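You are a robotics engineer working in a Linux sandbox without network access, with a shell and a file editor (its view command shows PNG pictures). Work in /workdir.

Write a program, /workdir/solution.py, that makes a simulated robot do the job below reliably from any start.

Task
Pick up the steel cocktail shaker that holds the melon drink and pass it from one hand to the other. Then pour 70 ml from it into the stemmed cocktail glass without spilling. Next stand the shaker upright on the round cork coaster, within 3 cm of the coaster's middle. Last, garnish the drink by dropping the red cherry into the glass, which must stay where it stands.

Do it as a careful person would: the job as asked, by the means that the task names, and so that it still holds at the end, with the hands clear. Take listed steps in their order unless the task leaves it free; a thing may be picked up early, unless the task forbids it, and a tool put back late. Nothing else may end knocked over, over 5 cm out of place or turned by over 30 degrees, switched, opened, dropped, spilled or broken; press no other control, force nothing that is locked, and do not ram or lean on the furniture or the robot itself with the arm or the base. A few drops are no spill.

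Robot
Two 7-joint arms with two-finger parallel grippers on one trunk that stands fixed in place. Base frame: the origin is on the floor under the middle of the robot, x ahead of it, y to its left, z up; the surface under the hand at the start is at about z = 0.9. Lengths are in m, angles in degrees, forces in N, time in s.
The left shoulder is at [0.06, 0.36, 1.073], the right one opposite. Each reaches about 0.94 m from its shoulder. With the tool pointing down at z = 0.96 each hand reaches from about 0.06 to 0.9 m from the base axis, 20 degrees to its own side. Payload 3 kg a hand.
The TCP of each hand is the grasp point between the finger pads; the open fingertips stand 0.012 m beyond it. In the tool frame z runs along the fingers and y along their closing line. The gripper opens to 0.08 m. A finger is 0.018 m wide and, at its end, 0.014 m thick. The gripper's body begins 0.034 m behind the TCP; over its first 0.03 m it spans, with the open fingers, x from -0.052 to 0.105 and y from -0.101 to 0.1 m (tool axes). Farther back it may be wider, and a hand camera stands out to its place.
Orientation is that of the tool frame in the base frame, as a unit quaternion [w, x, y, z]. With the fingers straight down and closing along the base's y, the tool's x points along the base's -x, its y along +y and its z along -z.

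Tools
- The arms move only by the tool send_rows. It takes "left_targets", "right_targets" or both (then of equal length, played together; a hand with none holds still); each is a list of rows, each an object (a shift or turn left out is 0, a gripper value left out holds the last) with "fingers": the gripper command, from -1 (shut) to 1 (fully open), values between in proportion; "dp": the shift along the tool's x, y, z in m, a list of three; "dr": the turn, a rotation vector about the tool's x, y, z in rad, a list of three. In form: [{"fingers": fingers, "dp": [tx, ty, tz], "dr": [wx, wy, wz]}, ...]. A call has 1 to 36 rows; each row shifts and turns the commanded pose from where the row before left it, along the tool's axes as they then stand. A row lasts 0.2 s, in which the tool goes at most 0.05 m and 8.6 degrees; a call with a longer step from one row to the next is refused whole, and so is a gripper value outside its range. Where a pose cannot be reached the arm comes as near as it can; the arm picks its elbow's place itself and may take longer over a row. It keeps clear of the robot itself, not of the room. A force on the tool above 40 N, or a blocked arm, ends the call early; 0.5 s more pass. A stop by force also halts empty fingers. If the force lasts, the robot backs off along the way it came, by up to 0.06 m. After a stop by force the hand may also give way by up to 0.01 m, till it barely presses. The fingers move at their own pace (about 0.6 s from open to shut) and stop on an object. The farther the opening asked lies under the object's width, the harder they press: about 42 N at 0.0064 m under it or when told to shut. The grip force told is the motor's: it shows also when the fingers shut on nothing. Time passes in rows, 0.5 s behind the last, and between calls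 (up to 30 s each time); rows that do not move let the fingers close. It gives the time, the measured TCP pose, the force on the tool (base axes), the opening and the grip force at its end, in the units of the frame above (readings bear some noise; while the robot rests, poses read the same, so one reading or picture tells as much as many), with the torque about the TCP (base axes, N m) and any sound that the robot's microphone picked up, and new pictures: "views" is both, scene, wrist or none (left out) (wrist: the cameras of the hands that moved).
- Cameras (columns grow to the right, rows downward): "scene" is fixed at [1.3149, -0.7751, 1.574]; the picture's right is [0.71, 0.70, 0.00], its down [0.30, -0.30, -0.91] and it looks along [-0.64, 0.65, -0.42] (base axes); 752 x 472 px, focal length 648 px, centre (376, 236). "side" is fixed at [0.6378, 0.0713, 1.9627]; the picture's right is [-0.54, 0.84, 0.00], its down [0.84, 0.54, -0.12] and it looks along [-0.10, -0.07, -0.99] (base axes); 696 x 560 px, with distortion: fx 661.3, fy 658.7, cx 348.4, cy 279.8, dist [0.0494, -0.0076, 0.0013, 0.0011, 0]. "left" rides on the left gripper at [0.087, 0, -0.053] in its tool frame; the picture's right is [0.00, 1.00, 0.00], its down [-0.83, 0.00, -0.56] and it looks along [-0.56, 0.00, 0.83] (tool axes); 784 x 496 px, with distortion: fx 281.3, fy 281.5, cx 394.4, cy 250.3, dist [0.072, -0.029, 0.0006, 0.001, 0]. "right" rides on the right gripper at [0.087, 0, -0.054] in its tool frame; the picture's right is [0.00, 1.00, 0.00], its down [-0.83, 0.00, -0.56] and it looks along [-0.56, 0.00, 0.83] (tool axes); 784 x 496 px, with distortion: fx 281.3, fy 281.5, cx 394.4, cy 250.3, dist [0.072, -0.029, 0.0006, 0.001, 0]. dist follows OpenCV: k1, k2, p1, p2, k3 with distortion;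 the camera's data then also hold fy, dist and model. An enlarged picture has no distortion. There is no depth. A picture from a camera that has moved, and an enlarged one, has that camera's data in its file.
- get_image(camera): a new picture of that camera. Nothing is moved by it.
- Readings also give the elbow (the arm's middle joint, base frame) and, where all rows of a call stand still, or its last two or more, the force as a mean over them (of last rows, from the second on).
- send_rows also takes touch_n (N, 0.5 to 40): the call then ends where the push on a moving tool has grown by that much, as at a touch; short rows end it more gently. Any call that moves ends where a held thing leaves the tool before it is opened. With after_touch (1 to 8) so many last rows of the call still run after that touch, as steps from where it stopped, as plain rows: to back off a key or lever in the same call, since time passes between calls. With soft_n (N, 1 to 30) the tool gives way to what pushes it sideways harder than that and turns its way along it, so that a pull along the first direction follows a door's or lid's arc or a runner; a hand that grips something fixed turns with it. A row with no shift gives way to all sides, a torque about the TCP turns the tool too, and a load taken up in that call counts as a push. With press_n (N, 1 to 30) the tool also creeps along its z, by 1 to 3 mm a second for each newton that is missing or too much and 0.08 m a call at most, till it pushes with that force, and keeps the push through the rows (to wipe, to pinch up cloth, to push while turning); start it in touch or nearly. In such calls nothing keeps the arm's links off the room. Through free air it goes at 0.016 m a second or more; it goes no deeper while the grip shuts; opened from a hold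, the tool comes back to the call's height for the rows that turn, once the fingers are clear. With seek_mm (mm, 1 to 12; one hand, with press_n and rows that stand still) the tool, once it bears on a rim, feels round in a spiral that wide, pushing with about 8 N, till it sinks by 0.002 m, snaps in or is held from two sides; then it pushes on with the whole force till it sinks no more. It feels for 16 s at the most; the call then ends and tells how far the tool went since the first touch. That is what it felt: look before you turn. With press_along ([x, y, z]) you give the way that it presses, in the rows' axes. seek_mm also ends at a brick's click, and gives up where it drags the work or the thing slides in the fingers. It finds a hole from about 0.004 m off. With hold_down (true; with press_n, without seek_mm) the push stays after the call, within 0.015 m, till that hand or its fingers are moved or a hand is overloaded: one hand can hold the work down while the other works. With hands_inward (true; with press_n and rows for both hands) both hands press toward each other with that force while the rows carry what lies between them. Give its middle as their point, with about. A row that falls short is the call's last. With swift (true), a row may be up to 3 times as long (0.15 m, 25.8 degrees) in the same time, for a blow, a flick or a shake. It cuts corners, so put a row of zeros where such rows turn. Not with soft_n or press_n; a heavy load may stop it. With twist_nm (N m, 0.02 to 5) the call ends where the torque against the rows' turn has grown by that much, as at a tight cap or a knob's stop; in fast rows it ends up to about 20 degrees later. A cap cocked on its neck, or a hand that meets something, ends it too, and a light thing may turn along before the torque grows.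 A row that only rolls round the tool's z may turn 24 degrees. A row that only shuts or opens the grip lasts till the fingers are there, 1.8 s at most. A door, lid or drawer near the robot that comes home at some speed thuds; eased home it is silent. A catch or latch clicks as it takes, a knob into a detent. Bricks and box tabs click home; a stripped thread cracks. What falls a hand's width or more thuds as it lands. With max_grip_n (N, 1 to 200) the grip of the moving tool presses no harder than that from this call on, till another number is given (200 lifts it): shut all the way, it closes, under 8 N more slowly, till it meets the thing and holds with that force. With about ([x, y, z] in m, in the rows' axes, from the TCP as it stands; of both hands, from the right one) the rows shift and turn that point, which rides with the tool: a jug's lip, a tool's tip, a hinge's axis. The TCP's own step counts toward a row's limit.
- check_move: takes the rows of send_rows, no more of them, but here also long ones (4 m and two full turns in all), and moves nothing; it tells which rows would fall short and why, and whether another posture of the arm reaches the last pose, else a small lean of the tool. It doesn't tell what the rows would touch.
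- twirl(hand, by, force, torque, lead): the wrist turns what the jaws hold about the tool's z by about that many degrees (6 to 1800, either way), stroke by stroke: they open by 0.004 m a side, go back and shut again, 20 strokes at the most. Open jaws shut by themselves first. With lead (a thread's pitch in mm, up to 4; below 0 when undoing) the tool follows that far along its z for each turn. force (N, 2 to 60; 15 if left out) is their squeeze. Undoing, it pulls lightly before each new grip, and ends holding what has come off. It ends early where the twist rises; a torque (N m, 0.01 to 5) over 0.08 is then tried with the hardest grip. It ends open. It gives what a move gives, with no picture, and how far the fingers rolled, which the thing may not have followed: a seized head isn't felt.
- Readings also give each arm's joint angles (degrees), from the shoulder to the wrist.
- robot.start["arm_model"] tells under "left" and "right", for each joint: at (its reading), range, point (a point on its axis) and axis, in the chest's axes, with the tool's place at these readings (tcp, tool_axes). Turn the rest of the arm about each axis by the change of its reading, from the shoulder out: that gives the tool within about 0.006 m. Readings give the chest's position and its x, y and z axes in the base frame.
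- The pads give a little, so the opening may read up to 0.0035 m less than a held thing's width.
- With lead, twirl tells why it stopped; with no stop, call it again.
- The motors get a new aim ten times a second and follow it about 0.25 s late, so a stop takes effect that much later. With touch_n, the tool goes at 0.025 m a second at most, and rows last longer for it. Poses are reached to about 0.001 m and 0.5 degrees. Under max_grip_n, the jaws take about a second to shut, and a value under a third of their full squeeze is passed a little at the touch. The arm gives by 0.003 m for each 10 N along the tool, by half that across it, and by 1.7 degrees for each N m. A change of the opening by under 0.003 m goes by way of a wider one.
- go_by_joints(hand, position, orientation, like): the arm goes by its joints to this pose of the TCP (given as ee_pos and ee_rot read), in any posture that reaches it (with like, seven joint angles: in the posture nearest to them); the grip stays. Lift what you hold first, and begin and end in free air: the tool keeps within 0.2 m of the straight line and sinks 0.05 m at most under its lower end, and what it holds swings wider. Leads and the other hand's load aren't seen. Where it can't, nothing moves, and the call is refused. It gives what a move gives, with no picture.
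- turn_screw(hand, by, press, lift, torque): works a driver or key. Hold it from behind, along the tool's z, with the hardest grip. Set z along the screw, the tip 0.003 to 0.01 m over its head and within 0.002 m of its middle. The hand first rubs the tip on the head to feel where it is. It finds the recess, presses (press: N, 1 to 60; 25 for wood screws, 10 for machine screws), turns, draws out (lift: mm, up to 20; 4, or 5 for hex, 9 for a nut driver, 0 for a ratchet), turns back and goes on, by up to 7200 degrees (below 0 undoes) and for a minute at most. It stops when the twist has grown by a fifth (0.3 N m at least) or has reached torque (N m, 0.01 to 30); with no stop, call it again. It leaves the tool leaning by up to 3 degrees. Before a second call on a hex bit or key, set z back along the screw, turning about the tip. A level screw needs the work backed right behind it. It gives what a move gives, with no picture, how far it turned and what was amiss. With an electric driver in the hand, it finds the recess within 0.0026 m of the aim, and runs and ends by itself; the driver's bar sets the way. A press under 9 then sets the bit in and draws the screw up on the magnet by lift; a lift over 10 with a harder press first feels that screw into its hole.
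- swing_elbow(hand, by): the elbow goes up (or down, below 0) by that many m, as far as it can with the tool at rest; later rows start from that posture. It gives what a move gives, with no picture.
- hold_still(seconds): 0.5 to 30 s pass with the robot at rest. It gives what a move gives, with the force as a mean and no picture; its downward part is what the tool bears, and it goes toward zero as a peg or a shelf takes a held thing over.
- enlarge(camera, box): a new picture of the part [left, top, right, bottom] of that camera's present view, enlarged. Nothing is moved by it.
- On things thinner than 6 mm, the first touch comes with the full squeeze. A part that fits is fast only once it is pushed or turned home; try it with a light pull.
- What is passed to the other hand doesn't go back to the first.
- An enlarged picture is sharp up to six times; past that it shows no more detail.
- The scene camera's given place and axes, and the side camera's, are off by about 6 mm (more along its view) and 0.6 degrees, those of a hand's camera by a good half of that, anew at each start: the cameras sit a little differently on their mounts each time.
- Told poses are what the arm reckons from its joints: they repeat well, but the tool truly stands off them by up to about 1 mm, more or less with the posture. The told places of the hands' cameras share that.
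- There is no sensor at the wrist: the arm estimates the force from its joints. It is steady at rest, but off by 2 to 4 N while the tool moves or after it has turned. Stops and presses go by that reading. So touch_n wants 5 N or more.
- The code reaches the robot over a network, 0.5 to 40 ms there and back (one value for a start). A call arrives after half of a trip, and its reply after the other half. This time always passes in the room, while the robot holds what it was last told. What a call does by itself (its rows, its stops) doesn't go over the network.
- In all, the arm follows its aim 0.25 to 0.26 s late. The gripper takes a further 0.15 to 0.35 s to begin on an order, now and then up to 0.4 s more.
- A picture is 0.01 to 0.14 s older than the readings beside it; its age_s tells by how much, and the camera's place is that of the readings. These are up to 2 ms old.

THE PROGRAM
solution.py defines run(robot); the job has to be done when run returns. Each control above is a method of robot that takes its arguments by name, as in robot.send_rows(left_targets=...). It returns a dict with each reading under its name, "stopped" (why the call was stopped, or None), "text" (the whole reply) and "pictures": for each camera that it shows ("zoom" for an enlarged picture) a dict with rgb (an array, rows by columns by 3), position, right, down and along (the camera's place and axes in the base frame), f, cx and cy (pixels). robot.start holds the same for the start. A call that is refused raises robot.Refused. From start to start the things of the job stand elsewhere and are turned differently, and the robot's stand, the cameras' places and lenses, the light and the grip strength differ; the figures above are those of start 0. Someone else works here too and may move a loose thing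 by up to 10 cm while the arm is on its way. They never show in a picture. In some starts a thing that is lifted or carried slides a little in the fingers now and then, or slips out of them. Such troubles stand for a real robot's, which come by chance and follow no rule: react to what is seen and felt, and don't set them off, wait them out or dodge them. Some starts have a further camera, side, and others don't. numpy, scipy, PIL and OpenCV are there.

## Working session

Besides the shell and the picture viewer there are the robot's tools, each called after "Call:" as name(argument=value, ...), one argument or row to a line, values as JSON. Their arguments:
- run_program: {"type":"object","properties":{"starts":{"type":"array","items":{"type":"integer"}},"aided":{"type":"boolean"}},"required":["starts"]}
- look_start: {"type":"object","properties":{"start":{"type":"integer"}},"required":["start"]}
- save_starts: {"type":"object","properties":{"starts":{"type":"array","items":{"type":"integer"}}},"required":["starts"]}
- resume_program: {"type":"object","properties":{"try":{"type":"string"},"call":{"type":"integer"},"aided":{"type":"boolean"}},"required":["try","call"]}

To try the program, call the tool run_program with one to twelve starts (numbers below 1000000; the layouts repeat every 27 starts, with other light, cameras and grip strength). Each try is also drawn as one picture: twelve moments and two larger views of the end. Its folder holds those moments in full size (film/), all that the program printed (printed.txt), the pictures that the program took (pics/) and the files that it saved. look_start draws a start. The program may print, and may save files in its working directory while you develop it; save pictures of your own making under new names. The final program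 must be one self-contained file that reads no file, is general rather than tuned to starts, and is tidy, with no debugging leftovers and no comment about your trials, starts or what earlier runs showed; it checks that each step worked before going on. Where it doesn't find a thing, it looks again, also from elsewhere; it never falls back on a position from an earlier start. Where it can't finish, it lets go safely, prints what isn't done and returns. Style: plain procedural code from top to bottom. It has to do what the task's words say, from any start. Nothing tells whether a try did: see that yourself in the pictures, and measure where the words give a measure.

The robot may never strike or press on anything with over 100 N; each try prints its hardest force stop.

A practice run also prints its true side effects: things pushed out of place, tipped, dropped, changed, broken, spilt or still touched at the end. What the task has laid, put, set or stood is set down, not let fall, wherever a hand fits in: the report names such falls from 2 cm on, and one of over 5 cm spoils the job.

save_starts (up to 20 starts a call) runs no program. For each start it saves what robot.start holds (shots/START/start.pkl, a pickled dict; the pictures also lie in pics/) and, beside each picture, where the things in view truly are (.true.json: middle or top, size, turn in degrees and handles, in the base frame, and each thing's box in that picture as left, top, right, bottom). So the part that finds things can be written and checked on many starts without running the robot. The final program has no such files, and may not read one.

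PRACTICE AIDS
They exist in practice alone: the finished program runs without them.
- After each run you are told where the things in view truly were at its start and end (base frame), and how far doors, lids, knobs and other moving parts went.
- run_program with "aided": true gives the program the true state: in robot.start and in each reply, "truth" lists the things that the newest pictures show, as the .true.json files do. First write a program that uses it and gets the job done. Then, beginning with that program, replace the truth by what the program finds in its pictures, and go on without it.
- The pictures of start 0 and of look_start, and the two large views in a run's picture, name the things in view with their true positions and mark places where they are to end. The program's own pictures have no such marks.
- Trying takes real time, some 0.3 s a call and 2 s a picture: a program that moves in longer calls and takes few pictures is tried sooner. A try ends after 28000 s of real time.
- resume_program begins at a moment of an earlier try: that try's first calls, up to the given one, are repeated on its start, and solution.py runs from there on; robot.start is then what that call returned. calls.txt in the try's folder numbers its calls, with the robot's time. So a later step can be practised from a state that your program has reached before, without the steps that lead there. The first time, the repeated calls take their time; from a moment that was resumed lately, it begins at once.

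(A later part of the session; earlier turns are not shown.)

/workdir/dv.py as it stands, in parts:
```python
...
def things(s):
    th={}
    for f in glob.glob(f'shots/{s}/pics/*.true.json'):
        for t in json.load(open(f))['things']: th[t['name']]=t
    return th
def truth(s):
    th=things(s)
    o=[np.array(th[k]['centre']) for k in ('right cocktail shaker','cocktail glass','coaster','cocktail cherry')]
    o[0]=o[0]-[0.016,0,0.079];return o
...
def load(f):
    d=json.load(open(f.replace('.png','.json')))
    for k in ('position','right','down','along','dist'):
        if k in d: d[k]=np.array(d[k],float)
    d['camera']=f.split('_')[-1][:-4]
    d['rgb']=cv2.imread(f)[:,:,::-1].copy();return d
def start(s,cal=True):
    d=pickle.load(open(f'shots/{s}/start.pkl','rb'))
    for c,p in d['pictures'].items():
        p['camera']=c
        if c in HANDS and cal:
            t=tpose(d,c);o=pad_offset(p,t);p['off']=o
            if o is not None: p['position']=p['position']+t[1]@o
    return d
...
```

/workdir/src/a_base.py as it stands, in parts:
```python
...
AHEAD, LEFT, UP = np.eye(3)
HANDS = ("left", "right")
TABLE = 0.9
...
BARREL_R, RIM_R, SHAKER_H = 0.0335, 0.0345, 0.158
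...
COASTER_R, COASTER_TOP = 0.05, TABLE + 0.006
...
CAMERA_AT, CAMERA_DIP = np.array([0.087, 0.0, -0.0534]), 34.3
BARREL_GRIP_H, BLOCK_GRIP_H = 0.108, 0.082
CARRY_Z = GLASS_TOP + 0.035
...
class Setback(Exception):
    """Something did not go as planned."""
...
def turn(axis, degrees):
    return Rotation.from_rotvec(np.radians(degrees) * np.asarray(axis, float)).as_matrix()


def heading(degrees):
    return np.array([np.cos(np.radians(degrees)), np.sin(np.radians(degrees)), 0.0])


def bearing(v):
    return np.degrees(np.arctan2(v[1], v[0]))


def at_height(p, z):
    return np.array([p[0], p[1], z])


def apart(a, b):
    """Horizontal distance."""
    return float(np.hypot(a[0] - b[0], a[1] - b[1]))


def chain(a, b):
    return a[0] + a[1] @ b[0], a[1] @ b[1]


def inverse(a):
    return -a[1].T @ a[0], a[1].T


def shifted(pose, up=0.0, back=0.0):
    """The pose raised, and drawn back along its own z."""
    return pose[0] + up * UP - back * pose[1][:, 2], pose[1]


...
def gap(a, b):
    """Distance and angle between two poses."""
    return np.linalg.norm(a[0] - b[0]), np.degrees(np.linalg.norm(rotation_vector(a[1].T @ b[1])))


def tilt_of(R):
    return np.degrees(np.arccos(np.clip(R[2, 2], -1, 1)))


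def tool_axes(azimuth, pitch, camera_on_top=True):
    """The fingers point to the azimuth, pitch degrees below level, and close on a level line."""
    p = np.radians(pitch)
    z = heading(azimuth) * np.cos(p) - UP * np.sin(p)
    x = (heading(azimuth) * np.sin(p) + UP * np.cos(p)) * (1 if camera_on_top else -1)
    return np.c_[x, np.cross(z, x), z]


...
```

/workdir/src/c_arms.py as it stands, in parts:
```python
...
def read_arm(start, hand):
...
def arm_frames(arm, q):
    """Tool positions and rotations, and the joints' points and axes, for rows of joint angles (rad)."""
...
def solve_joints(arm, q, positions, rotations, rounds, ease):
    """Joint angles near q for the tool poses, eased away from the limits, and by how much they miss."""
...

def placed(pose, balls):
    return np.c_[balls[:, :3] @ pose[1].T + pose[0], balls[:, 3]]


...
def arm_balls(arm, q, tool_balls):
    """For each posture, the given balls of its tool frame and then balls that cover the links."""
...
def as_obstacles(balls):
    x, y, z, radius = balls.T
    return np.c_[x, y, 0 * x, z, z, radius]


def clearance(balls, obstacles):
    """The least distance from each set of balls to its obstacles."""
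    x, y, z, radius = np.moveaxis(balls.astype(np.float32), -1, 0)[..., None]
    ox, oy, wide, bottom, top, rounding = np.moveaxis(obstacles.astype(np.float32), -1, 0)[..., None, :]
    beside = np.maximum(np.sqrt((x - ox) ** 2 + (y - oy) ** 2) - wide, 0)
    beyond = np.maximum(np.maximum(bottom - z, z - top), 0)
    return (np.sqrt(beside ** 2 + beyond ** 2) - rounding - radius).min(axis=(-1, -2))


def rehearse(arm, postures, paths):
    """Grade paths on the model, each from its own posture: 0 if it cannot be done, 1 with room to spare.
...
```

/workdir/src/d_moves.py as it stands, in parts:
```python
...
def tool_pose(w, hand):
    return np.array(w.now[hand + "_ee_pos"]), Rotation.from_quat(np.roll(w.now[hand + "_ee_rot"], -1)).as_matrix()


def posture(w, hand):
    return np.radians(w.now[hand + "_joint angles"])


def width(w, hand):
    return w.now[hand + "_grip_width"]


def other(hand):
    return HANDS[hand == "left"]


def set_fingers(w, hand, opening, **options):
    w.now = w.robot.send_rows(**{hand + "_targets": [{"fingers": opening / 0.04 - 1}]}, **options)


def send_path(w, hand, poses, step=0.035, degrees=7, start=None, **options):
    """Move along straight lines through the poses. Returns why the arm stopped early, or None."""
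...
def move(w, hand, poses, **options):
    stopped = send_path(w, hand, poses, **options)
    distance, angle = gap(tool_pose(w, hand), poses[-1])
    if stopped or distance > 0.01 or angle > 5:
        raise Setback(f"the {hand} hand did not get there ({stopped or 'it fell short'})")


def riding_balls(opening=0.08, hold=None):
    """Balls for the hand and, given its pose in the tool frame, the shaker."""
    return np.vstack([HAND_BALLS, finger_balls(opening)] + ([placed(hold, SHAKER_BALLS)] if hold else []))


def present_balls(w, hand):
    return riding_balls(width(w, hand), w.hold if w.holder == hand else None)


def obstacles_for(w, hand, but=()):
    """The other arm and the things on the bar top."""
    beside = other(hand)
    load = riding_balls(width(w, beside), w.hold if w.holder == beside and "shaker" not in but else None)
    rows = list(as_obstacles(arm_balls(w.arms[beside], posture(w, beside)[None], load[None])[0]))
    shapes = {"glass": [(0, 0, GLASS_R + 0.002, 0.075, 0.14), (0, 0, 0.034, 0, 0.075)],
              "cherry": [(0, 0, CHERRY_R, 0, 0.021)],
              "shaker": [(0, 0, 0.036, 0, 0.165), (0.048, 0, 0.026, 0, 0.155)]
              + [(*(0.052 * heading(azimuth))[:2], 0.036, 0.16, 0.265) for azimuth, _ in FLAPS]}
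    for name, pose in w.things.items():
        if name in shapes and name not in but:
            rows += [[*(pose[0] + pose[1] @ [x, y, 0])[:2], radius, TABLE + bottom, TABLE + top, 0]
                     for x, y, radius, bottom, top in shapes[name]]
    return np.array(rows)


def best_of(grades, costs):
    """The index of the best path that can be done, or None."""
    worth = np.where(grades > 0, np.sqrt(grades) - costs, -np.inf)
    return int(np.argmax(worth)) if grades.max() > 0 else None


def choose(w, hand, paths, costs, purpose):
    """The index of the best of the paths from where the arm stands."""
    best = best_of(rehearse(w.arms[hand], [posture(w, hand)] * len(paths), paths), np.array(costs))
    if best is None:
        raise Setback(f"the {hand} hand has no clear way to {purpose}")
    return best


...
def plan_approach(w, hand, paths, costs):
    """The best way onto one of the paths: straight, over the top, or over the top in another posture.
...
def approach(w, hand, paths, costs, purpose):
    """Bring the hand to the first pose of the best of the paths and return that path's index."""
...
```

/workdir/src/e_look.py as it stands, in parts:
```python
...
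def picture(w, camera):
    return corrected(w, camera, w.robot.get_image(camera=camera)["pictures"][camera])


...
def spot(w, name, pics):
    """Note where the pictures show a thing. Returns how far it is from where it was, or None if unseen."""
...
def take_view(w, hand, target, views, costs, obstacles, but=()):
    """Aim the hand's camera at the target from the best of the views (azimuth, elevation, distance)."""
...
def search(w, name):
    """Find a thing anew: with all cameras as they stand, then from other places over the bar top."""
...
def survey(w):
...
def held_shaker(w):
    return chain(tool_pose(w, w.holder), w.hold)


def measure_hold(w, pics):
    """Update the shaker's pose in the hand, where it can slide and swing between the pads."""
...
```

```bash
cd /workdir; cat > src/g_steps.py <<'E'
# ---------------------------------------------------------------- the steps

def barrel_grip(azimuth):
    """The left hand's pose on the barrel, in the shaker's frame."""
    R = tool_axes(azimuth, 3)
    return BARREL_GRIP_H * UP - 0.002 * R[:, 2], R


def block_grip():
    """The right hand's pose on the block, in the shaker's frame."""
    return np.array([0.046, 0, BLOCK_GRIP_H]), tool_axes(180, 4)


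def carried(w, shaker_pose):
    """The holding hand's pose that puts the shaker at a pose."""
    return chain(shaker_pose, inverse(w.hold))


def upright(pose):
    return pose[0], turn(UP, bearing(pose[1][:, 0]))


def meeting_poses(w):
    """Poses of the shaker at which the right hand can take it, each with a cost."""
    poses = [(np.array([x, y, CARRY_Z]), turn(UP, spin))
             for x, y, spin in product((0.5, 0.58), (0.1, 0.0, -0.12), (-90, -75, -60, -45, -30))]
    free = riding_balls(), obstacles_for(w, "right", but=("shaker",))[-3:]
    paths = [[(shifted(chain(pose, block_grip()), back=back), *free) for back in (0.1, 0)] for pose in poses]
    grades = rehearse(w.arms["right"], [posture(w, "right")] * len(paths), paths)
    return [(pose, 1 - np.sqrt(grade) + abs(pose[0][1]) / 2 + abs(bearing(pose[1][:, 0]) + 70) / 400)
            for pose, grade in zip(poses, grades) if grade > 0]


def ready_right_hand(w):
    """Turn the right hand toward the left one, well away from the things."""
    paths = [[((np.array([0.5, y, 1.28]), tool_axes(100, 4)), riding_balls(), obstacles_for(w, "right"))] for y in (-0.3, -0.36)]
    approach(w, "right", paths, [0, 0.05], "its waiting place")


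def line_up_on_barrel(w):
    """Bring the open left hand just before the barrel, following the shaker if it is moved. Returns the grip."""
    for _ in range(5):
        shaker = w.things["shaker"]
        everything, others = obstacles_for(w, "left"), obstacles_for(w, "left", but=("shaker",))
        but_right = others[-3:]
        grips, paths, costs = [], [], []
        for azimuth, (meeting, cost) in product((-38, -30, -20, -10, 10, 20, 30, 38), meeting_poses(w)):
            grip = barrel_grip(azimuth)
            pose, loaded = chain(shaker, grip), riding_balls(hold=inverse(grip))
            grips.append(grip)
            paths.append([(shifted(pose, 0.1, 0.15), riding_balls(), everything), (shifted(pose, 0, 0.07), riding_balls(), others),
                          (pose, riding_balls(), others), (shifted(pose, CARRY_Z - TABLE), loaded, others),
                          (chain(meeting, grip), loaded, but_right), (shifted(chain(meeting, grip), back=0.1), riding_balls(), but_right)])
            costs.append(cost + abs(azimuth + 20) / 500 + 0.1 * (abs(azimuth) > 35))
        grip = grips[approach(w, "left", paths, costs, "the shaker")]
        pic = picture(w, "left")
        shift = spot(w, "shaker", [pic])
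        spot(w, "glass", [pic])
        if shift is None:
            search(w, "shaker")
        elif shift < 0.02 and gap(shaker, w.things["shaker"])[1] < 12:
            move(w, "left", [shifted(chain(w.things["shaker"], grip), back=0.07)])
            shift = spot(w, "shaker", [picture(w, "left")])
            if shift is not None and shift < 0.012:
                return grip
            move(w, "left", [shifted(tool_pose(w, "left"), 0.1, 0.08)])
    raise Setback("the left hand could not be lined up on the shaker")


def let_go_of_shaker(w, hand, opening):
    """Open the hand on the standing shaker and draw it back."""
    set_fingers(w, hand, opening)
    if w.holder == hand:
        w.things["shaker"], w.holder = upright((at_height(held_shaker(w)[0], TABLE), held_shaker(w)[1])), None
    move(w, hand, [shifted(tool_pose(w, hand), back=0.075)], step=0.015)


def lower_shaker(w, level):
    """Lower the upright shaker until it stands on what lies at this level."""
    hand, shaker = w.holder, upright(held_shaker(w))
    if shaker[0][2] > level + 0.012:
        move(w, hand, [carried(w, (at_height(shaker[0], level + 0.008), shaker[1]))], step=0.01)
    return send_path(w, hand, [carried(w, (at_height(shaker[0], level - 0.008), shaker[1]))], step=0.001, touch_n=6) is not None


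def pick_up_shaker(w):
    for _ in range(5):
        grip = line_up_on_barrel(w)
        pose = chain(w.things["shaker"], grip)
        move(w, "left", [shifted(pose, back=0.05), pose], step=0.01)
        set_fingers(w, "left", 0)
        if 0.06 < width(w, "left") < 0.072:
            w.holder, w.hold, w.origin = "left", inverse(grip), w.things.pop("shaker")
            send_path(w, "left", [shifted(pose, 0.025)], step=0.008)
            seen = measure_hold(w, [picture(w, "left")])
            slid = gap(inverse(w.hold), grip)
            if width(w, "left") > 0.06 and seen and slid[0] < 0.012 and slid[1] < 10:
                return
            lower_shaker(w, TABLE)
        let_go_of_shaker(w, "left", 0.08)
    raise Setback("the shaker did not stay in the left hand")


def pass_shaker(w):
    others = obstacles_for(w, "left")
    meetings = meeting_poses(w)
    lifted = carried(w, upright((at_height(held_shaker(w)[0], CARRY_Z), held_shaker(w)[1])))
    paths = [[(lifted, present_balls(w, "left"), others), (carried(w, meeting), present_balls(w, "left"), others),
              (shifted(carried(w, meeting), back=0.1), riding_balls(), others)] for meeting, _ in meetings]
    meeting = meetings[choose(w, "left", paths, [cost for _, cost in meetings], "the right hand")][0]
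    move(w, "left", [lifted, carried(w, meeting)], step=0.025, degrees=5)
    set_fingers(w, "right", 0.058)
    for _ in range(4):
        measure_hold(w, [picture(w, "left")])
        if tilt_of(held_shaker(w)[1]) > 4:
            move(w, "left", [carried(w, meeting)], step=0.01, degrees=3)
        move(w, "right", [shifted(chain(held_shaker(w), block_grip()), back=0.08)])
        before = held_shaker(w)
        if not measure_hold(w, [picture(w, hand) for hand in HANDS]) or gap(before, held_shaker(w))[1] > 8:
            continue
        pose = chain(held_shaker(w), block_grip())
        if send_path(w, "right", [shifted(pose, back=0.045), pose], step=0.01) is None:
            set_fingers(w, "right", 0)
            if 0.031 < width(w, "right") < 0.041:
                w.holder, w.hold = "right", inverse(block_grip())
                let_go_of_shaker(w, "left", 0.08)
                return
            set_fingers(w, "right", 0.058)
        move(w, "right", [shifted(tool_pose(w, "right"), back=0.07)], step=0.015)
    raise Setback("the right hand did not get hold of the shaker's block")


def check_hold(w):
    if width(w, w.holder) < 0.028:
        w.holder = None
        raise Setback("the shaker has slipped out of the hand")
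    measure_hold(w, [picture(w, w.holder)])


def pouring_pose(glass, azimuth, tilt):
    """The shaker's pose when it leans toward the azimuth with its lip just over the glass."""
    out, t = heading(azimuth), np.radians(max(tilt, 1))
    R = turn(np.cross(UP, out), tilt) @ turn(UP, azimuth - LIP_AZIMUTH)
    lift = max(min(0.17 * np.cos(t), 0.045 / np.tan(t)), 0.17 * np.cos(t) * np.clip((60 - tilt) / 30, 0, 1), 0)
    lip = glass + (0.02 + lift) * UP - 0.008 * out
    return lip - R @ (RIM_R * heading(LIP_AZIMUTH) + SHAKER_H * UP), R


def beside_glass(glass, azimuth):
    position, R = pouring_pose(glass, azimuth, 0)
    return at_height(position, CARRY_Z) - 0.07 * heading(azimuth), R


def stand_clear(w, hand):
    """Draw an empty hand back and up, toward its own side."""
    here = tool_pose(w, hand)
    side = LEFT if hand == "left" else -LEFT
    shifts = list(product((0.1, 0.05, 0), (0.15, 0.08, 0), (0.12, 0.05, 0)))
    paths = [[((shifted(here, up, back)[0] + out * side, here[1]), present_balls(w, hand), obstacles_for(w, hand))] for back, up, out in shifts]
    move(w, hand, [paths[choose(w, hand, paths, [-2 * sum(shift) for shift in shifts], "stand clear")][0][0]])


def line_up_on_glass(w):
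    """Bring the shaker beside the glass and the left camera opposite it. Returns the azimuth of the pour."""
    for _ in range(5):
        stand_clear(w, "left")
        check_hold(w)
        glass, obstacles = w.things["glass"][0], obstacles_for(w, "right")
        azimuths = (125, 115, 135, 105, 145, 95, 85)
        paths = [[(carried(w, beside_glass(glass, azimuth)), present_balls(w, "right"), obstacles)]
                 + [(carried(w, pouring_pose(glass, azimuth, tilt)), riding_balls(0.036), obstacles[-3:]) for tilt in (0, 30, 60, 80, 98)]
                 for azimuth in azimuths]
        azimuth = azimuths[choose(w, "right", paths, [abs(a - 125) / 300 for a in azimuths], "the glass")]
        move(w, "right", [carried(w, beside_glass(glass, azimuth))], step=0.025, degrees=5)
        swept = [as_obstacles(placed(pouring_pose(glass, azimuth, tilt), SHAKER_BALLS)) for tilt in (45, 65, 80, 95)]
        views = list(product(azimuth - 180 + np.arange(-45, 46, 15), (35, 42), (0.25, 0.3)))
        costs = [abs(view[0] - azimuth + 185) / 150 + (view[1] - 35) / 100 + view[2] for view in views]
        take_view(w, "left", glass - 0.02 * UP, views, costs, np.vstack([obstacles_for(w, "left")] + swept), but=("glass",))
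        shift = spot(w, "glass", [picture(w, "left")])
        if shift is None:
            search(w, "glass")
        elif shift < 0.015:
            return azimuth
    raise Setback("the shaker could not be lined up on the glass")


def tip_shaker(w, azimuth, old, new, degrees):
    """Tip the shaker about its lip from one tilt to another, by so many degrees a row."""
    tilts = np.linspace(old, new, 2 + int(abs(new - old) / degrees))
    poses = [carried(w, pouring_pose(w.things["glass"][0], azimuth, tilt)) for tilt in tilts]
    move(w, "right", poses[1:], start=poses[0])


def pour(w):
    azimuth = line_up_on_glass(w)
    check_hold(w)
    move(w, "right", [carried(w, pouring_pose(w.things["glass"][0], azimuth, 0))], step=0.02)
    tilt = meter_drink(w, azimuth)
    tip_shaker(w, azimuth, tilt, 0, 4)
    move(w, "right", [carried(w, beside_glass(w.things["glass"][0], azimuth))], step=0.02)


def watch_coaster(w):
    coaster = w.things["coaster"][0]
    views = list(product(np.arange(-105, 16, 15), (30, 45), (0.3, 0.4, 0.5)))
    take_view(w, "left", coaster, views, [view[2] / 2 for view in views], obstacles_for(w, "left"), but=("shaker",))


def stand_shaker_on_coaster(w):
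    for _ in range(5):
        check_hold(w)
        coaster, obstacles = w.things["coaster"][0], obstacles_for(w, "right")
        paths, costs = [], []
        for azimuth in np.arange(-20, 121, 10):
            R = turn(UP, azimuth + 180)
            pose = carried(w, (coaster - 0.008 * R[:, 0], R))
            paths.append([(shifted(pose, CARRY_Z - COASTER_TOP), present_balls(w, "right"), obstacles),
                          (shifted(pose, 0.05), present_balls(w, "right"), obstacles), (pose, present_balls(w, "right"), obstacles),
                          (shifted(pose, 0, 0.08), riding_balls(), obstacles), (shifted(pose, 0.15, 0.1), riding_balls(), obstacles)])
            costs.append(abs(azimuth - 30) / 300)
        path = paths[choose(w, "right", paths, costs, "the coaster")]
        move(w, "right", [path[0][0], path[1][0]], step=0.025, degrees=5)
        watch_coaster(w)
        shift = spot(w, "coaster", [picture(w, camera) for camera in w.cameras if camera != "right"])
        if shift is not None and shift < 0.015:
            break
        move(w, "right", [path[0][0]])
        if shift is None:
            search(w, "coaster")
    else:
        raise Setback("the shaker could not be lined up on the coaster")
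    check_hold(w)
    R = upright(held_shaker(w))[1]
    move(w, "right", [carried(w, (w.things["coaster"][0] - 0.008 * R[:, 0] + 0.025 * UP, R))], step=0.01, degrees=3)
    lower_shaker(w, COASTER_TOP)
    let_go_of_shaker(w, "right", 0.07)
    stand_clear(w, "right")


def cherry_paths(w, hand):
    """Ways to take the cherry and bring it over the glass, with their costs."""
    cherry, glass = w.things["cherry"][0], w.things["glass"][0]
    obstacles, balls = obstacles_for(w, hand, but=("cherry",)), riding_balls(0.05)
    paths, costs = [], []
    for azimuth, pitch in product(np.arange(-180, 180, 22.5), (90, 72, 55)):
        pose = at_height(cherry, TABLE + (0.0145 if pitch == 90 else 0.0175)), tool_axes(azimuth, pitch)
        for drop_pitch in (pitch, 45):
            drop = glass + 0.012 * UP, tool_axes(azimuth, drop_pitch)
            paths.append([(shifted(pose, 0.14, 0.06), balls, obstacles), (shifted(pose, 0, 0.06), balls, obstacles), (pose, balls, obstacles),
                          (shifted(pose, 0, 0.06), balls, obstacles), (shifted(pose, 0.14, 0.06), balls, obstacles),
                          (shifted(drop, 0.06), riding_balls(0.02), obstacles), (drop, riding_balls(0.02), obstacles[:-6])])
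            costs.append((90 - pitch) / 200 + 0.03 * (drop_pitch != pitch))
    return paths, costs


def garnish(w):
    pass


def run(robot):
    w = SimpleNamespace(robot=robot, now=robot.start, cameras=list(robot.start["pictures"]), things={}, holder=None, hold=None,
                        arms={hand: read_arm(robot.start, hand) for hand in HANDS}, offsets={hand: np.zeros(3) for hand in HANDS})
    survey(w)
    ready_right_hand(w)
    pick_up_shaker(w)
    pass_shaker(w)
    pour(w)
    stand_shaker_on_coaster(w)
    garnish(w)
E
sed -i 's/^BARREL_GRIP_H, BLOCK_GRIP_H = 0.108, 0.082/BARREL_GRIP_H, BLOCK_GRIP_H, LIP_AZIMUTH = 0.108, 0.082, -130/' src/a_base.py
```

```text
(no output)
```

```bash
cd /workdir; python3 - <<'E'
s=open('src/c_arms.py').read()
s=s.replace(".min(axis=(-1, -2))",".min(axis=(-1, -2), initial=1)")
open('src/c_arms.py','w').write(s)
s=open('src/d_moves.py').read()
a=s.index('def obstacles_for');b=s.index('def best_of')
s=s[:a]+'''def obstacles_for(w, hand, but=()):
    """The other arm with its load and the things on the bar top, but for those named."""
    rows, beside = [], other(hand)
    if "arm" not in but:
        riding = riding_balls(width(w, beside)) if "shaker" in but else present_balls(w, beside)
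        rows += list(as_obstacles(arm_balls(w.arms[beside], posture(w, beside)[None], riding[None])[0]))
    for name, pose in w.things.items():
        if name not in but:
            rows += [[*(pose[0] + pose[1] @ [x, y, 0])[:2], radius, TABLE + bottom, TABLE + top, 0]
                     for x, y, radius, bottom, top in DRUMS[name]]
    return np.reshape(rows, (-1, 6))


'''+s[b:]
open('src/d_moves.py','w').write(s)
s=open('src/c_arms.py').read()
s=s.replace('''

def placed(''','''DRUMS = {"glass": [(0, 0, GLASS_R + 0.002, 0.085, 0.14), (0, 0, 0.034, 0, 0.085)],
         "cherry": [(0, 0, CHERRY_R, 0, 0.021)],
         "coaster": [],
         "shaker": [(0, 0, 0.036, 0, 0.165), (0.048, 0, 0.026, 0, 0.155)]
         + [(*(0.052 * heading(azimuth))[:2], 0.036, 0.16, 0.265) for azimuth, _ in FLAPS]}


def placed(''',1)
open('src/c_arms.py','w').write(s)
s=open('src/g_steps.py').read()
s=s.replace('obstacles_for(w, "right", but=("shaker",))[-3:]','obstacles_for(w, "right", but=("arm", "shaker"))')
s=s.replace('but_right = others[-3:]','but_right = obstacles_for(w, "left", but=("arm", "shaker"))')
s=s.replace('''        azimuths = (125''','''        standing = obstacles_for(w, "right", but=("arm",))
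        azimuths = (125''').replace('obstacles[-3:])','standing)')
s=s.replace('''    for _ in range(5):
        shaker = w.things["shaker"]''','''    meetings = meeting_poses(w)
    for _ in range(5):
        shaker = w.things["shaker"]''').replace('30, 38), meeting_poses(w)):','30, 38), meetings):')
a=s.index('def cherry_paths');b=s.index('def run(')
s=s[:a]+'''def cherry_grip(cherry, azimuth, pitch):
    return at_height(cherry, TABLE + (0.0145 if pitch == 90 else 0.0175)), tool_axes(azimuth, pitch)


def drop_legs(w, hand, azimuth, pitch):
    pose = w.things["glass"][0] + 0.014 * UP, tool_axes(azimuth, pitch)
    return [(end, riding_balls(0.03), obstacles_for(w, hand, but=("cherry",))) for end in (shifted(pose, 0.07), pose)]


def line_up_on_cherry(w):
    """Bring the hand that suits best just before the cherry, following it if it is moved. Returns hand and grip."""
    for _ in range(6):
        grips = list(product(np.arange(-180, 180, 22.5), (90, 72, 55)))
        costs = [(90 - pitch) / 200 for _, pitch in grips] * 2
        paths, worth = {}, {}
        for hand in HANDS:
            free = riding_balls(0.05), obstacles_for(w, hand, but=("cherry",))
            paths[hand] = []
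            for drop_pitch, (azimuth, pitch) in product((75, 35), grips):
                pose = cherry_grip(w.things["cherry"][0], azimuth, pitch)
                above, before = shifted(pose, 0.15, 0.05), shifted(pose, back=0.05)
                paths[hand].append([(end, *free) for end in (above, before, pose, before, above)] + drop_legs(w, hand, azimuth, drop_pitch))
            plan = plan_approach(w, hand, paths[hand], costs)
            worth[hand] = plan[0] if plan else -np.inf
        hand = max(HANDS, key=worth.get)
        set_fingers(w, hand, 0.05)
        grip = grips[approach(w, hand, paths[hand], costs, "the cherry") % len(grips)]
        shift = spot(w, "cherry", [picture(w, hand)])
        if shift is None or shift < 0.02:
            move(w, hand, [shifted(cherry_grip(w.things["cherry"][0], *grip), back=0.05)], step=0.025)
            shift = spot(w, "cherry", [picture(w, hand)])
            if shift is not None and shift < 0.012:
                return hand, cherry_grip(w.things["cherry"][0], *grip)
            move(w, hand, [shifted(tool_pose(w, hand), 0.15)])
        stand_clear(w, hand)
        if shift is None:
            search(w, "cherry")
    raise Setback("no hand could be lined up on the cherry")


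def holds_cherry(w, hand):
    return 0.012 < width(w, hand) < 0.028


def drop_cherry(w, hand):
    """Carry the cherry over the glass and let it fall. Returns False if it is lost on the way."""
    for _ in range(4):
        ways = list(product(bearing(tool_pose(w, hand)[1][:, 0]) + np.array([0, -25, 25, -50, 50, -90, 90]), (75, 55, 35)))
        paths = [drop_legs(w, hand, *way) for way in ways]
        try:
            way = ways[approach(w, hand, paths, [k / 200 for k in range(len(ways))], "the glass")]
        except Setback:
            if holds_cherry(w, hand):
                raise
        if not holds_cherry(w, hand):
            return False
        shift = spot(w, "glass", [picture(w, hand)])
        if shift is None:
            search(w, "glass")
        elif shift < 0.015:
            over, pose = (leg[0] for leg in drop_legs(w, hand, *way))
            send_path(w, hand, [over, pose], step=0.015)
            set_fingers(w, hand, 0.04)
            move(w, hand, [over], step=0.02)
            return True
    raise Setback("the cherry could not be lined up on the glass")


def garnish(w):
    stand_clear(w, "left")
    for _ in range(5):
        hand, pose = line_up_on_cherry(w)
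        send_path(w, hand, [shifted(pose, back=0.03), pose], step=0.008)
        set_fingers(w, hand, 0, max_grip_n=15)
        before = shifted(tool_pose(w, hand), back=0.05)
        if send_path(w, hand, [before, shifted(before, 0.15)], step=0.02) or not holds_cherry(w, hand):
            set_fingers(w, hand, 0.05)
            move(w, hand, [before, shifted(before, 0.15)] if tool_pose(w, hand)[0][2] < before[0][2] else [shifted(before, 0.15)])
        elif drop_cherry(w, hand) and cherry_in_glass(w, hand):
            stand_clear(w, hand)
            return
        search(w, "cherry")
    raise Setback("the cherry did not get into the glass")


'''+s[b:]
open('src/g_steps.py','w').write(s)
E
cat > src/f_meter.py <<'E'
def meter_drink(w, azimuth):
    tip_shaker(w, azimuth, 0, 85, 4)
    return 85


def cherry_in_glass(w, hand):
    return True


E
cat > fake.py <<'E'
exec(open('dv.py').read())
import traceback
class Fake:
    class Refused(Exception): pass
    def __init__(s,n):
        s.start=pickle.load(open(f'shots/{n}/start.pkl','rb'));s.A={h:read_arm(s.start,h) for h in HANDS}
        s.q={h:np.radians([s.start[h+'_joint angles']]) for h in HANDS};s.w={h:0.08 for h in HANDS};s.log=[];s.t=0;s.next=0.067
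    def reply(s):
        r={'stopped':None}
        for h in HANDS:
            p,R=arm_frames(s.A[h],s.q[h])[:2]
            r[h+'_ee_pos']=p[0];r[h+'_ee_rot']=np.roll(Rotation.from_matrix(R[0]).as_quat(),1);r[h+'_joint angles']=np.degrees(s.q[h][0]);r[h+'_grip_width']=s.w[h]
        return r
    def send_rows(s,**k):
        for h in HANDS:
            p,R=[a[0] for a in arm_frames(s.A[h],s.q[h])[:2]]
            for row in k.get(h+'_targets',[]):
                s.t+=0.2
                if 'fingers' in row:
                    o=(row['fingers']+1)*0.04;s.w[h]=o if o>0.001 else (0.021 if 'max_grip_n' in k else 0.067 if h=='left' else 0.036)
                else:
                    p=p+R@row['dp'];R=R@Rotation.from_rotvec(row['dr']).as_matrix()
                    q=s.q[h].copy();q[0,2]*=0.993
                    s.q[h],_=solve_joints(s.A[h],q,p[None],R[None],3,0)
        s.t+=0.5;r=s.reply()
        if 'touch_n' in k: r['stopped']='touch'
        return r
    def go_by_joints(s,hand,position,orientation,like):
        R=Rotation.from_quat(np.roll(orientation,-1)).as_matrix();q=np.radians([like]);q[0,2]*=0.85
        s.q[hand],_=solve_joints(s.A[hand],q,np.array([position]),R[None],10,0);s.log.append('GJ'+hand[0]);return s.reply()
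    def hold_still(s,seconds): return s.reply()
def picture(w,c): return None
def measure_hold(w,p): return True
def spot(w,n,p): return 0.0
_best=best_of
def best_of(g,c):
    k=_best(g,c);LAST[0]=(g[k] if k is not None else 0,k);return k
LAST=[0]
_choose=choose
def choose(w,hand,paths,costs,purpose):
    k=_choose(w,hand,paths,costs,purpose)
    if purpose!='stand clear' or LAST[0][0]<0.5: w.robot.log.append(f'{purpose[4:9]}:{LAST[0][0]:.2f}@{bearing(paths[k][1 if len(paths[k])>1 else 0][0][1][:,2]):.0f}')
    return k
_approach=approach
def approach(w,hand,paths,costs,purpose):
    k=_approach(w,hand,paths,costs,purpose);g=rehearse(w.arms[hand],[posture(w,hand)],[paths[k]])[0];R=paths[k][0][0][1]
    w.robot.log.append(f'{hand[0]}{purpose[4:9] if purpose[0]!="a" else "view"}:{g:.2f}@{bearing(R[:,0]+R[:,2]):.0f}/{-np.degrees(np.arcsin(R[2,2])):.0f}');return k
def survey(w):
    w.things={'shaker':(at_height(T[0],TABLE),np.eye(3)),'glass':(at_height(T[1],GLASS_TOP),np.eye(3)),'coaster':(at_height(T[2],COASTER_TOP),np.eye(3)),'cherry':(T[3],np.eye(3))}
jit=float(sys.argv[1]);rng=np.random.default_rng(int(sys.argv[2]))
for n in [int(a) for a in sys.argv[3:]] or range(27):
    T=truth(n);r=Fake(n);t=time.time();tag=''
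    while jit:
        k=rng.integers(4);p=T[k]+heading(rng.uniform(0,360))*jit*rng.uniform(0.5,1)
        if p[0]>0.49 and all(apart(p,T[j])>(0.085 if 3 in (j,k) else 0.13) for j in range(4) if j!=k): tag=f'{k}{(p-T[k])[:2].round(2)}';T[k]=p;break
    try: run(r)
    except Setback as e: r.log.append('FAIL '+str(e))
    print(n,tag,*r.log,f'{r.t:.0f}s cpu{time.time()-t:.0f}',flush=True)
E
python3 fake.py 0 0
```

```text
0  rwaiti:1.00@100/4 lshake:0.98@-38/3 right:1.00@-113 glass:1.00@75 lview:1.00@-55/1 coast:1.00@50 lview:1.00@-75/11 lcherr:0.05@-90/90 lglass:0.06@-90/35 86s cpu6
1  rwaiti:1.00@100/4 lshake:1.00@-38/3 right:1.00@-113 glass:0.90@75 lview:1.00@-55/1 coast:1.00@60 lview:1.00@-90/11 lcherr:0.06@-90/72 lglass:0.06@-90/35 85s cpu5
2  rwaiti:1.00@100/4 lshake:0.96@-30/3 right:1.00@-105 glass:1.00@65 lview:1.00@-65/1 coast:1.00@40 lview:1.00@-60/11 lcherr:0.06@-68/90 lglass:0.06@-68/35 86s cpu4
3  rwaiti:1.00@100/4 lshake:0.12@-38/3 right:0.65@-113 glass:0.90@85 lview:1.00@-60/1 coast:1.00@30 lview:1.00@-90/11 lcherr:0.06@-135/90 lglass:0.06@-135/35 85s cpu5
4  rwaiti:1.00@100/4 lshake:1.00@-38/3 right:1.00@-113 glass:1.00@75 lview:1.00@-55/1 coast:1.00@50 lview:1.00@-90/11 lcherr:0.06@-68/55 lglass:0.06@-68/35 84s cpu4
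5  rwaiti:1.00@100/4 lshake:1.00@-38/3 right:1.00@-113 glass:1.00@75 lview:1.00@-55/1 coast:0.95@50 lview:1.00@-60/-4 lcherr:0.06@-112/90 lglass:0.06@-113/35 86s cpu5
6  rwaiti:1.00@100/4 lshake:1.00@-30/3 right:1.00@-105 glass:1.00@75 lview:1.00@-55/1 coast:1.00@40 lview:1.00@-75/11 lcherr:0.06@-90/72 lglass:0.06@-90/35 84s cpu4
7  rwaiti:1.00@100/4 lshake:1.00@30/3 right:1.00@-15 glass:0.90@75 lview:1.00@-10/1 coast:1.00@50 lview:1.00@-15/-4 lcherr:0.06@0/90 lglass:0.06@0/35 84s cpu5
8  rwaiti:1.00@100/4 lshake:1.00@10/3 right:1.00@-20 glass:0.90@75 lview:1.00@-25/1 coast:1.00@30 lview:0.96@-30/-4 lcherr:0.06@-22/90 lglass:0.06@-23/35 86s cpu4
9  rwaiti:1.00@100/4 lshake:0.98@-38/3 right:1.00@-113 glass:0.97@75 lview:1.00@-55/1 coast:1.00@40 lview:1.00@-90/11 lcherr:0.06@-90/90 lglass:0.06@-90/35 86s cpu5
10  rwaiti:1.00@100/4 lshake:0.83@-38/3 right:0.99@-113 glass:0.91@75 lview:1.00@-55/1 coast:1.00@40 lview:1.00@-60/-4 lcherr:0.06@-112/90 lglass:0.06@-113/35 84s cpu5
11  rwaiti:1.00@100/4 lshake:0.88@-38/3 right:0.97@-113 glass:0.90@85 lview:1.00@-60/1 coast:1.00@50 lview:1.00@-105/11 lcherr:0.06@-112/90 lglass:0.06@-112/35 84s cpu3
12  rwaiti:1.00@100/4 lshake:1.00@30/3 right:1.00@-15 glass:0.90@75 lview:1.00@-10/1 coast:1.00@50 lview:1.00@-30/11 lcherr:0.06@-22/90 lglass:0.06@-22/35 84s cpu5
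13  rwaiti:1.00@100/4 lshake:0.97@-30/3 right:0.97@-105 glass:1.00@75 lview:1.00@-55/1 coast:1.00@60 lview:1.00@-75/11 lcherr:0.06@-90/90 lglass:0.06@-90/35 85s cpu5
14  rwaiti:1.00@100/4 lshake:1.00@-20/3 right:1.00@-95 glass:1.00@75 lview:1.00@-55/1 coast:1.00@60 lview:1.00@-75/11 FAIL the left hand has no clear way to the cherry 70s cpu4
15  rwaiti:1.00@100/4 lshake:1.00@-38/3 right:1.00@-113 glass:1.00@75 lview:1.00@-55/1 coast:1.00@60 lview:1.00@-75/11 lcherr:0.06@-112/90 lglass:0.06@-112/35 85s cpu4
16  rwaiti:1.00@100/4 lshake:0.73@38/3 right:0.99@-22 glass:1.00@75 lview:0.81@-10/1 coast:1.00@40 lview:1.00@-15/-4 lcherr:0.06@0/90 lglass:0.06@0/35 87s cpu5
17  rwaiti:1.00@100/4 lshake:1.00@-30/3 right:1.00@-105 glass:1.00@75 lview:1.00@-55/1 coast:1.00@50 lview:1.00@-105/11 lcherr:0.06@-68/55 lglass:0.06@-68/35 86s cpu4
18  rwaiti:1.00@100/4 lshake:0.97@-20/3 right:0.97@-95 glass:1.00@75 lview:1.00@-55/1 coast:1.00@50 lview:1.00@-45/11 lcherr:0.06@-112/90 lglass:0.06@-112/35 86s cpu4
19  rwaiti:1.00@100/4 lshake:1.00@-20/3 right:1.00@-95 glass:1.00@75 lview:1.00@-55/1 coast:0.94@30 lview:1.00@-60/11 lcherr:0.06@-90/90 lglass:0.06@-90/35 87s cpu5
20  rwaiti:1.00@100/4 lshake:1.00@10/3 right:1.00@-20 glass:0.95@75 lview:1.00@-10/1 coast:0.97@30 lview:1.00@-15/-4 lcherr:0.06@-22/90 lglass:0.06@-22/35 86s cpu4
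21  rwaiti:1.00@100/4 lshake:1.00@-30/3 right:1.00@-105 glass:1.00@75 lview:1.00@-55/1 coast:1.00@50 lview:1.00@-75/11 lcherr:0.06@-90/72 lglass:0.06@-90/35 84s cpu5
22  rwaiti:1.00@100/4 lshake:0.83@38/3 right:1.00@-22 glass:0.90@75 lview:1.00@-10/1 coast:1.00@40 lview:1.00@-15/-4 lcherr:0.04@22/90 lglass:0.06@-2/35 84s cpu4
23  rwaiti:1.00@100/4 GJl lshake:0.08@-38/3 right:0.09@-113 glass:0.90@75 lview:1.00@-55/1 coast:1.00@30 lview:1.00@-60/11 rcherr:0.04@135/90 rglass:0.04@135/75 83s cpu6
24  rwaiti:1.00@100/4 lshake:1.00@-30/3 right:1.00@-105 glass:1.00@65 lview:1.00@-65/1 coast:0.91@50 lview:1.00@-105/11 lcherr:0.06@-68/72 lglass:0.06@-68/35 d cle:0.36@-67 87s cpu4
25  rwaiti:1.00@100/4 lshake:0.91@-38/3 right:1.00@-113 glass:1.00@75 lview:1.00@-55/1 coast:1.00@50 lview:1.00@-60/-4 lcherr:0.06@-112/90 lglass:0.06@-112/35 85s cpu5
26  rwaiti:1.00@100/4 lshake:1.00@-38/3 right:1.00@-113 glass:0.87@75 lview:1.00@-55/1 coast:1.00@40 lview:0.66@-45/11 lcherr:0.06@-112/72 lglass:0.06@-113/35 86s cpu5
```

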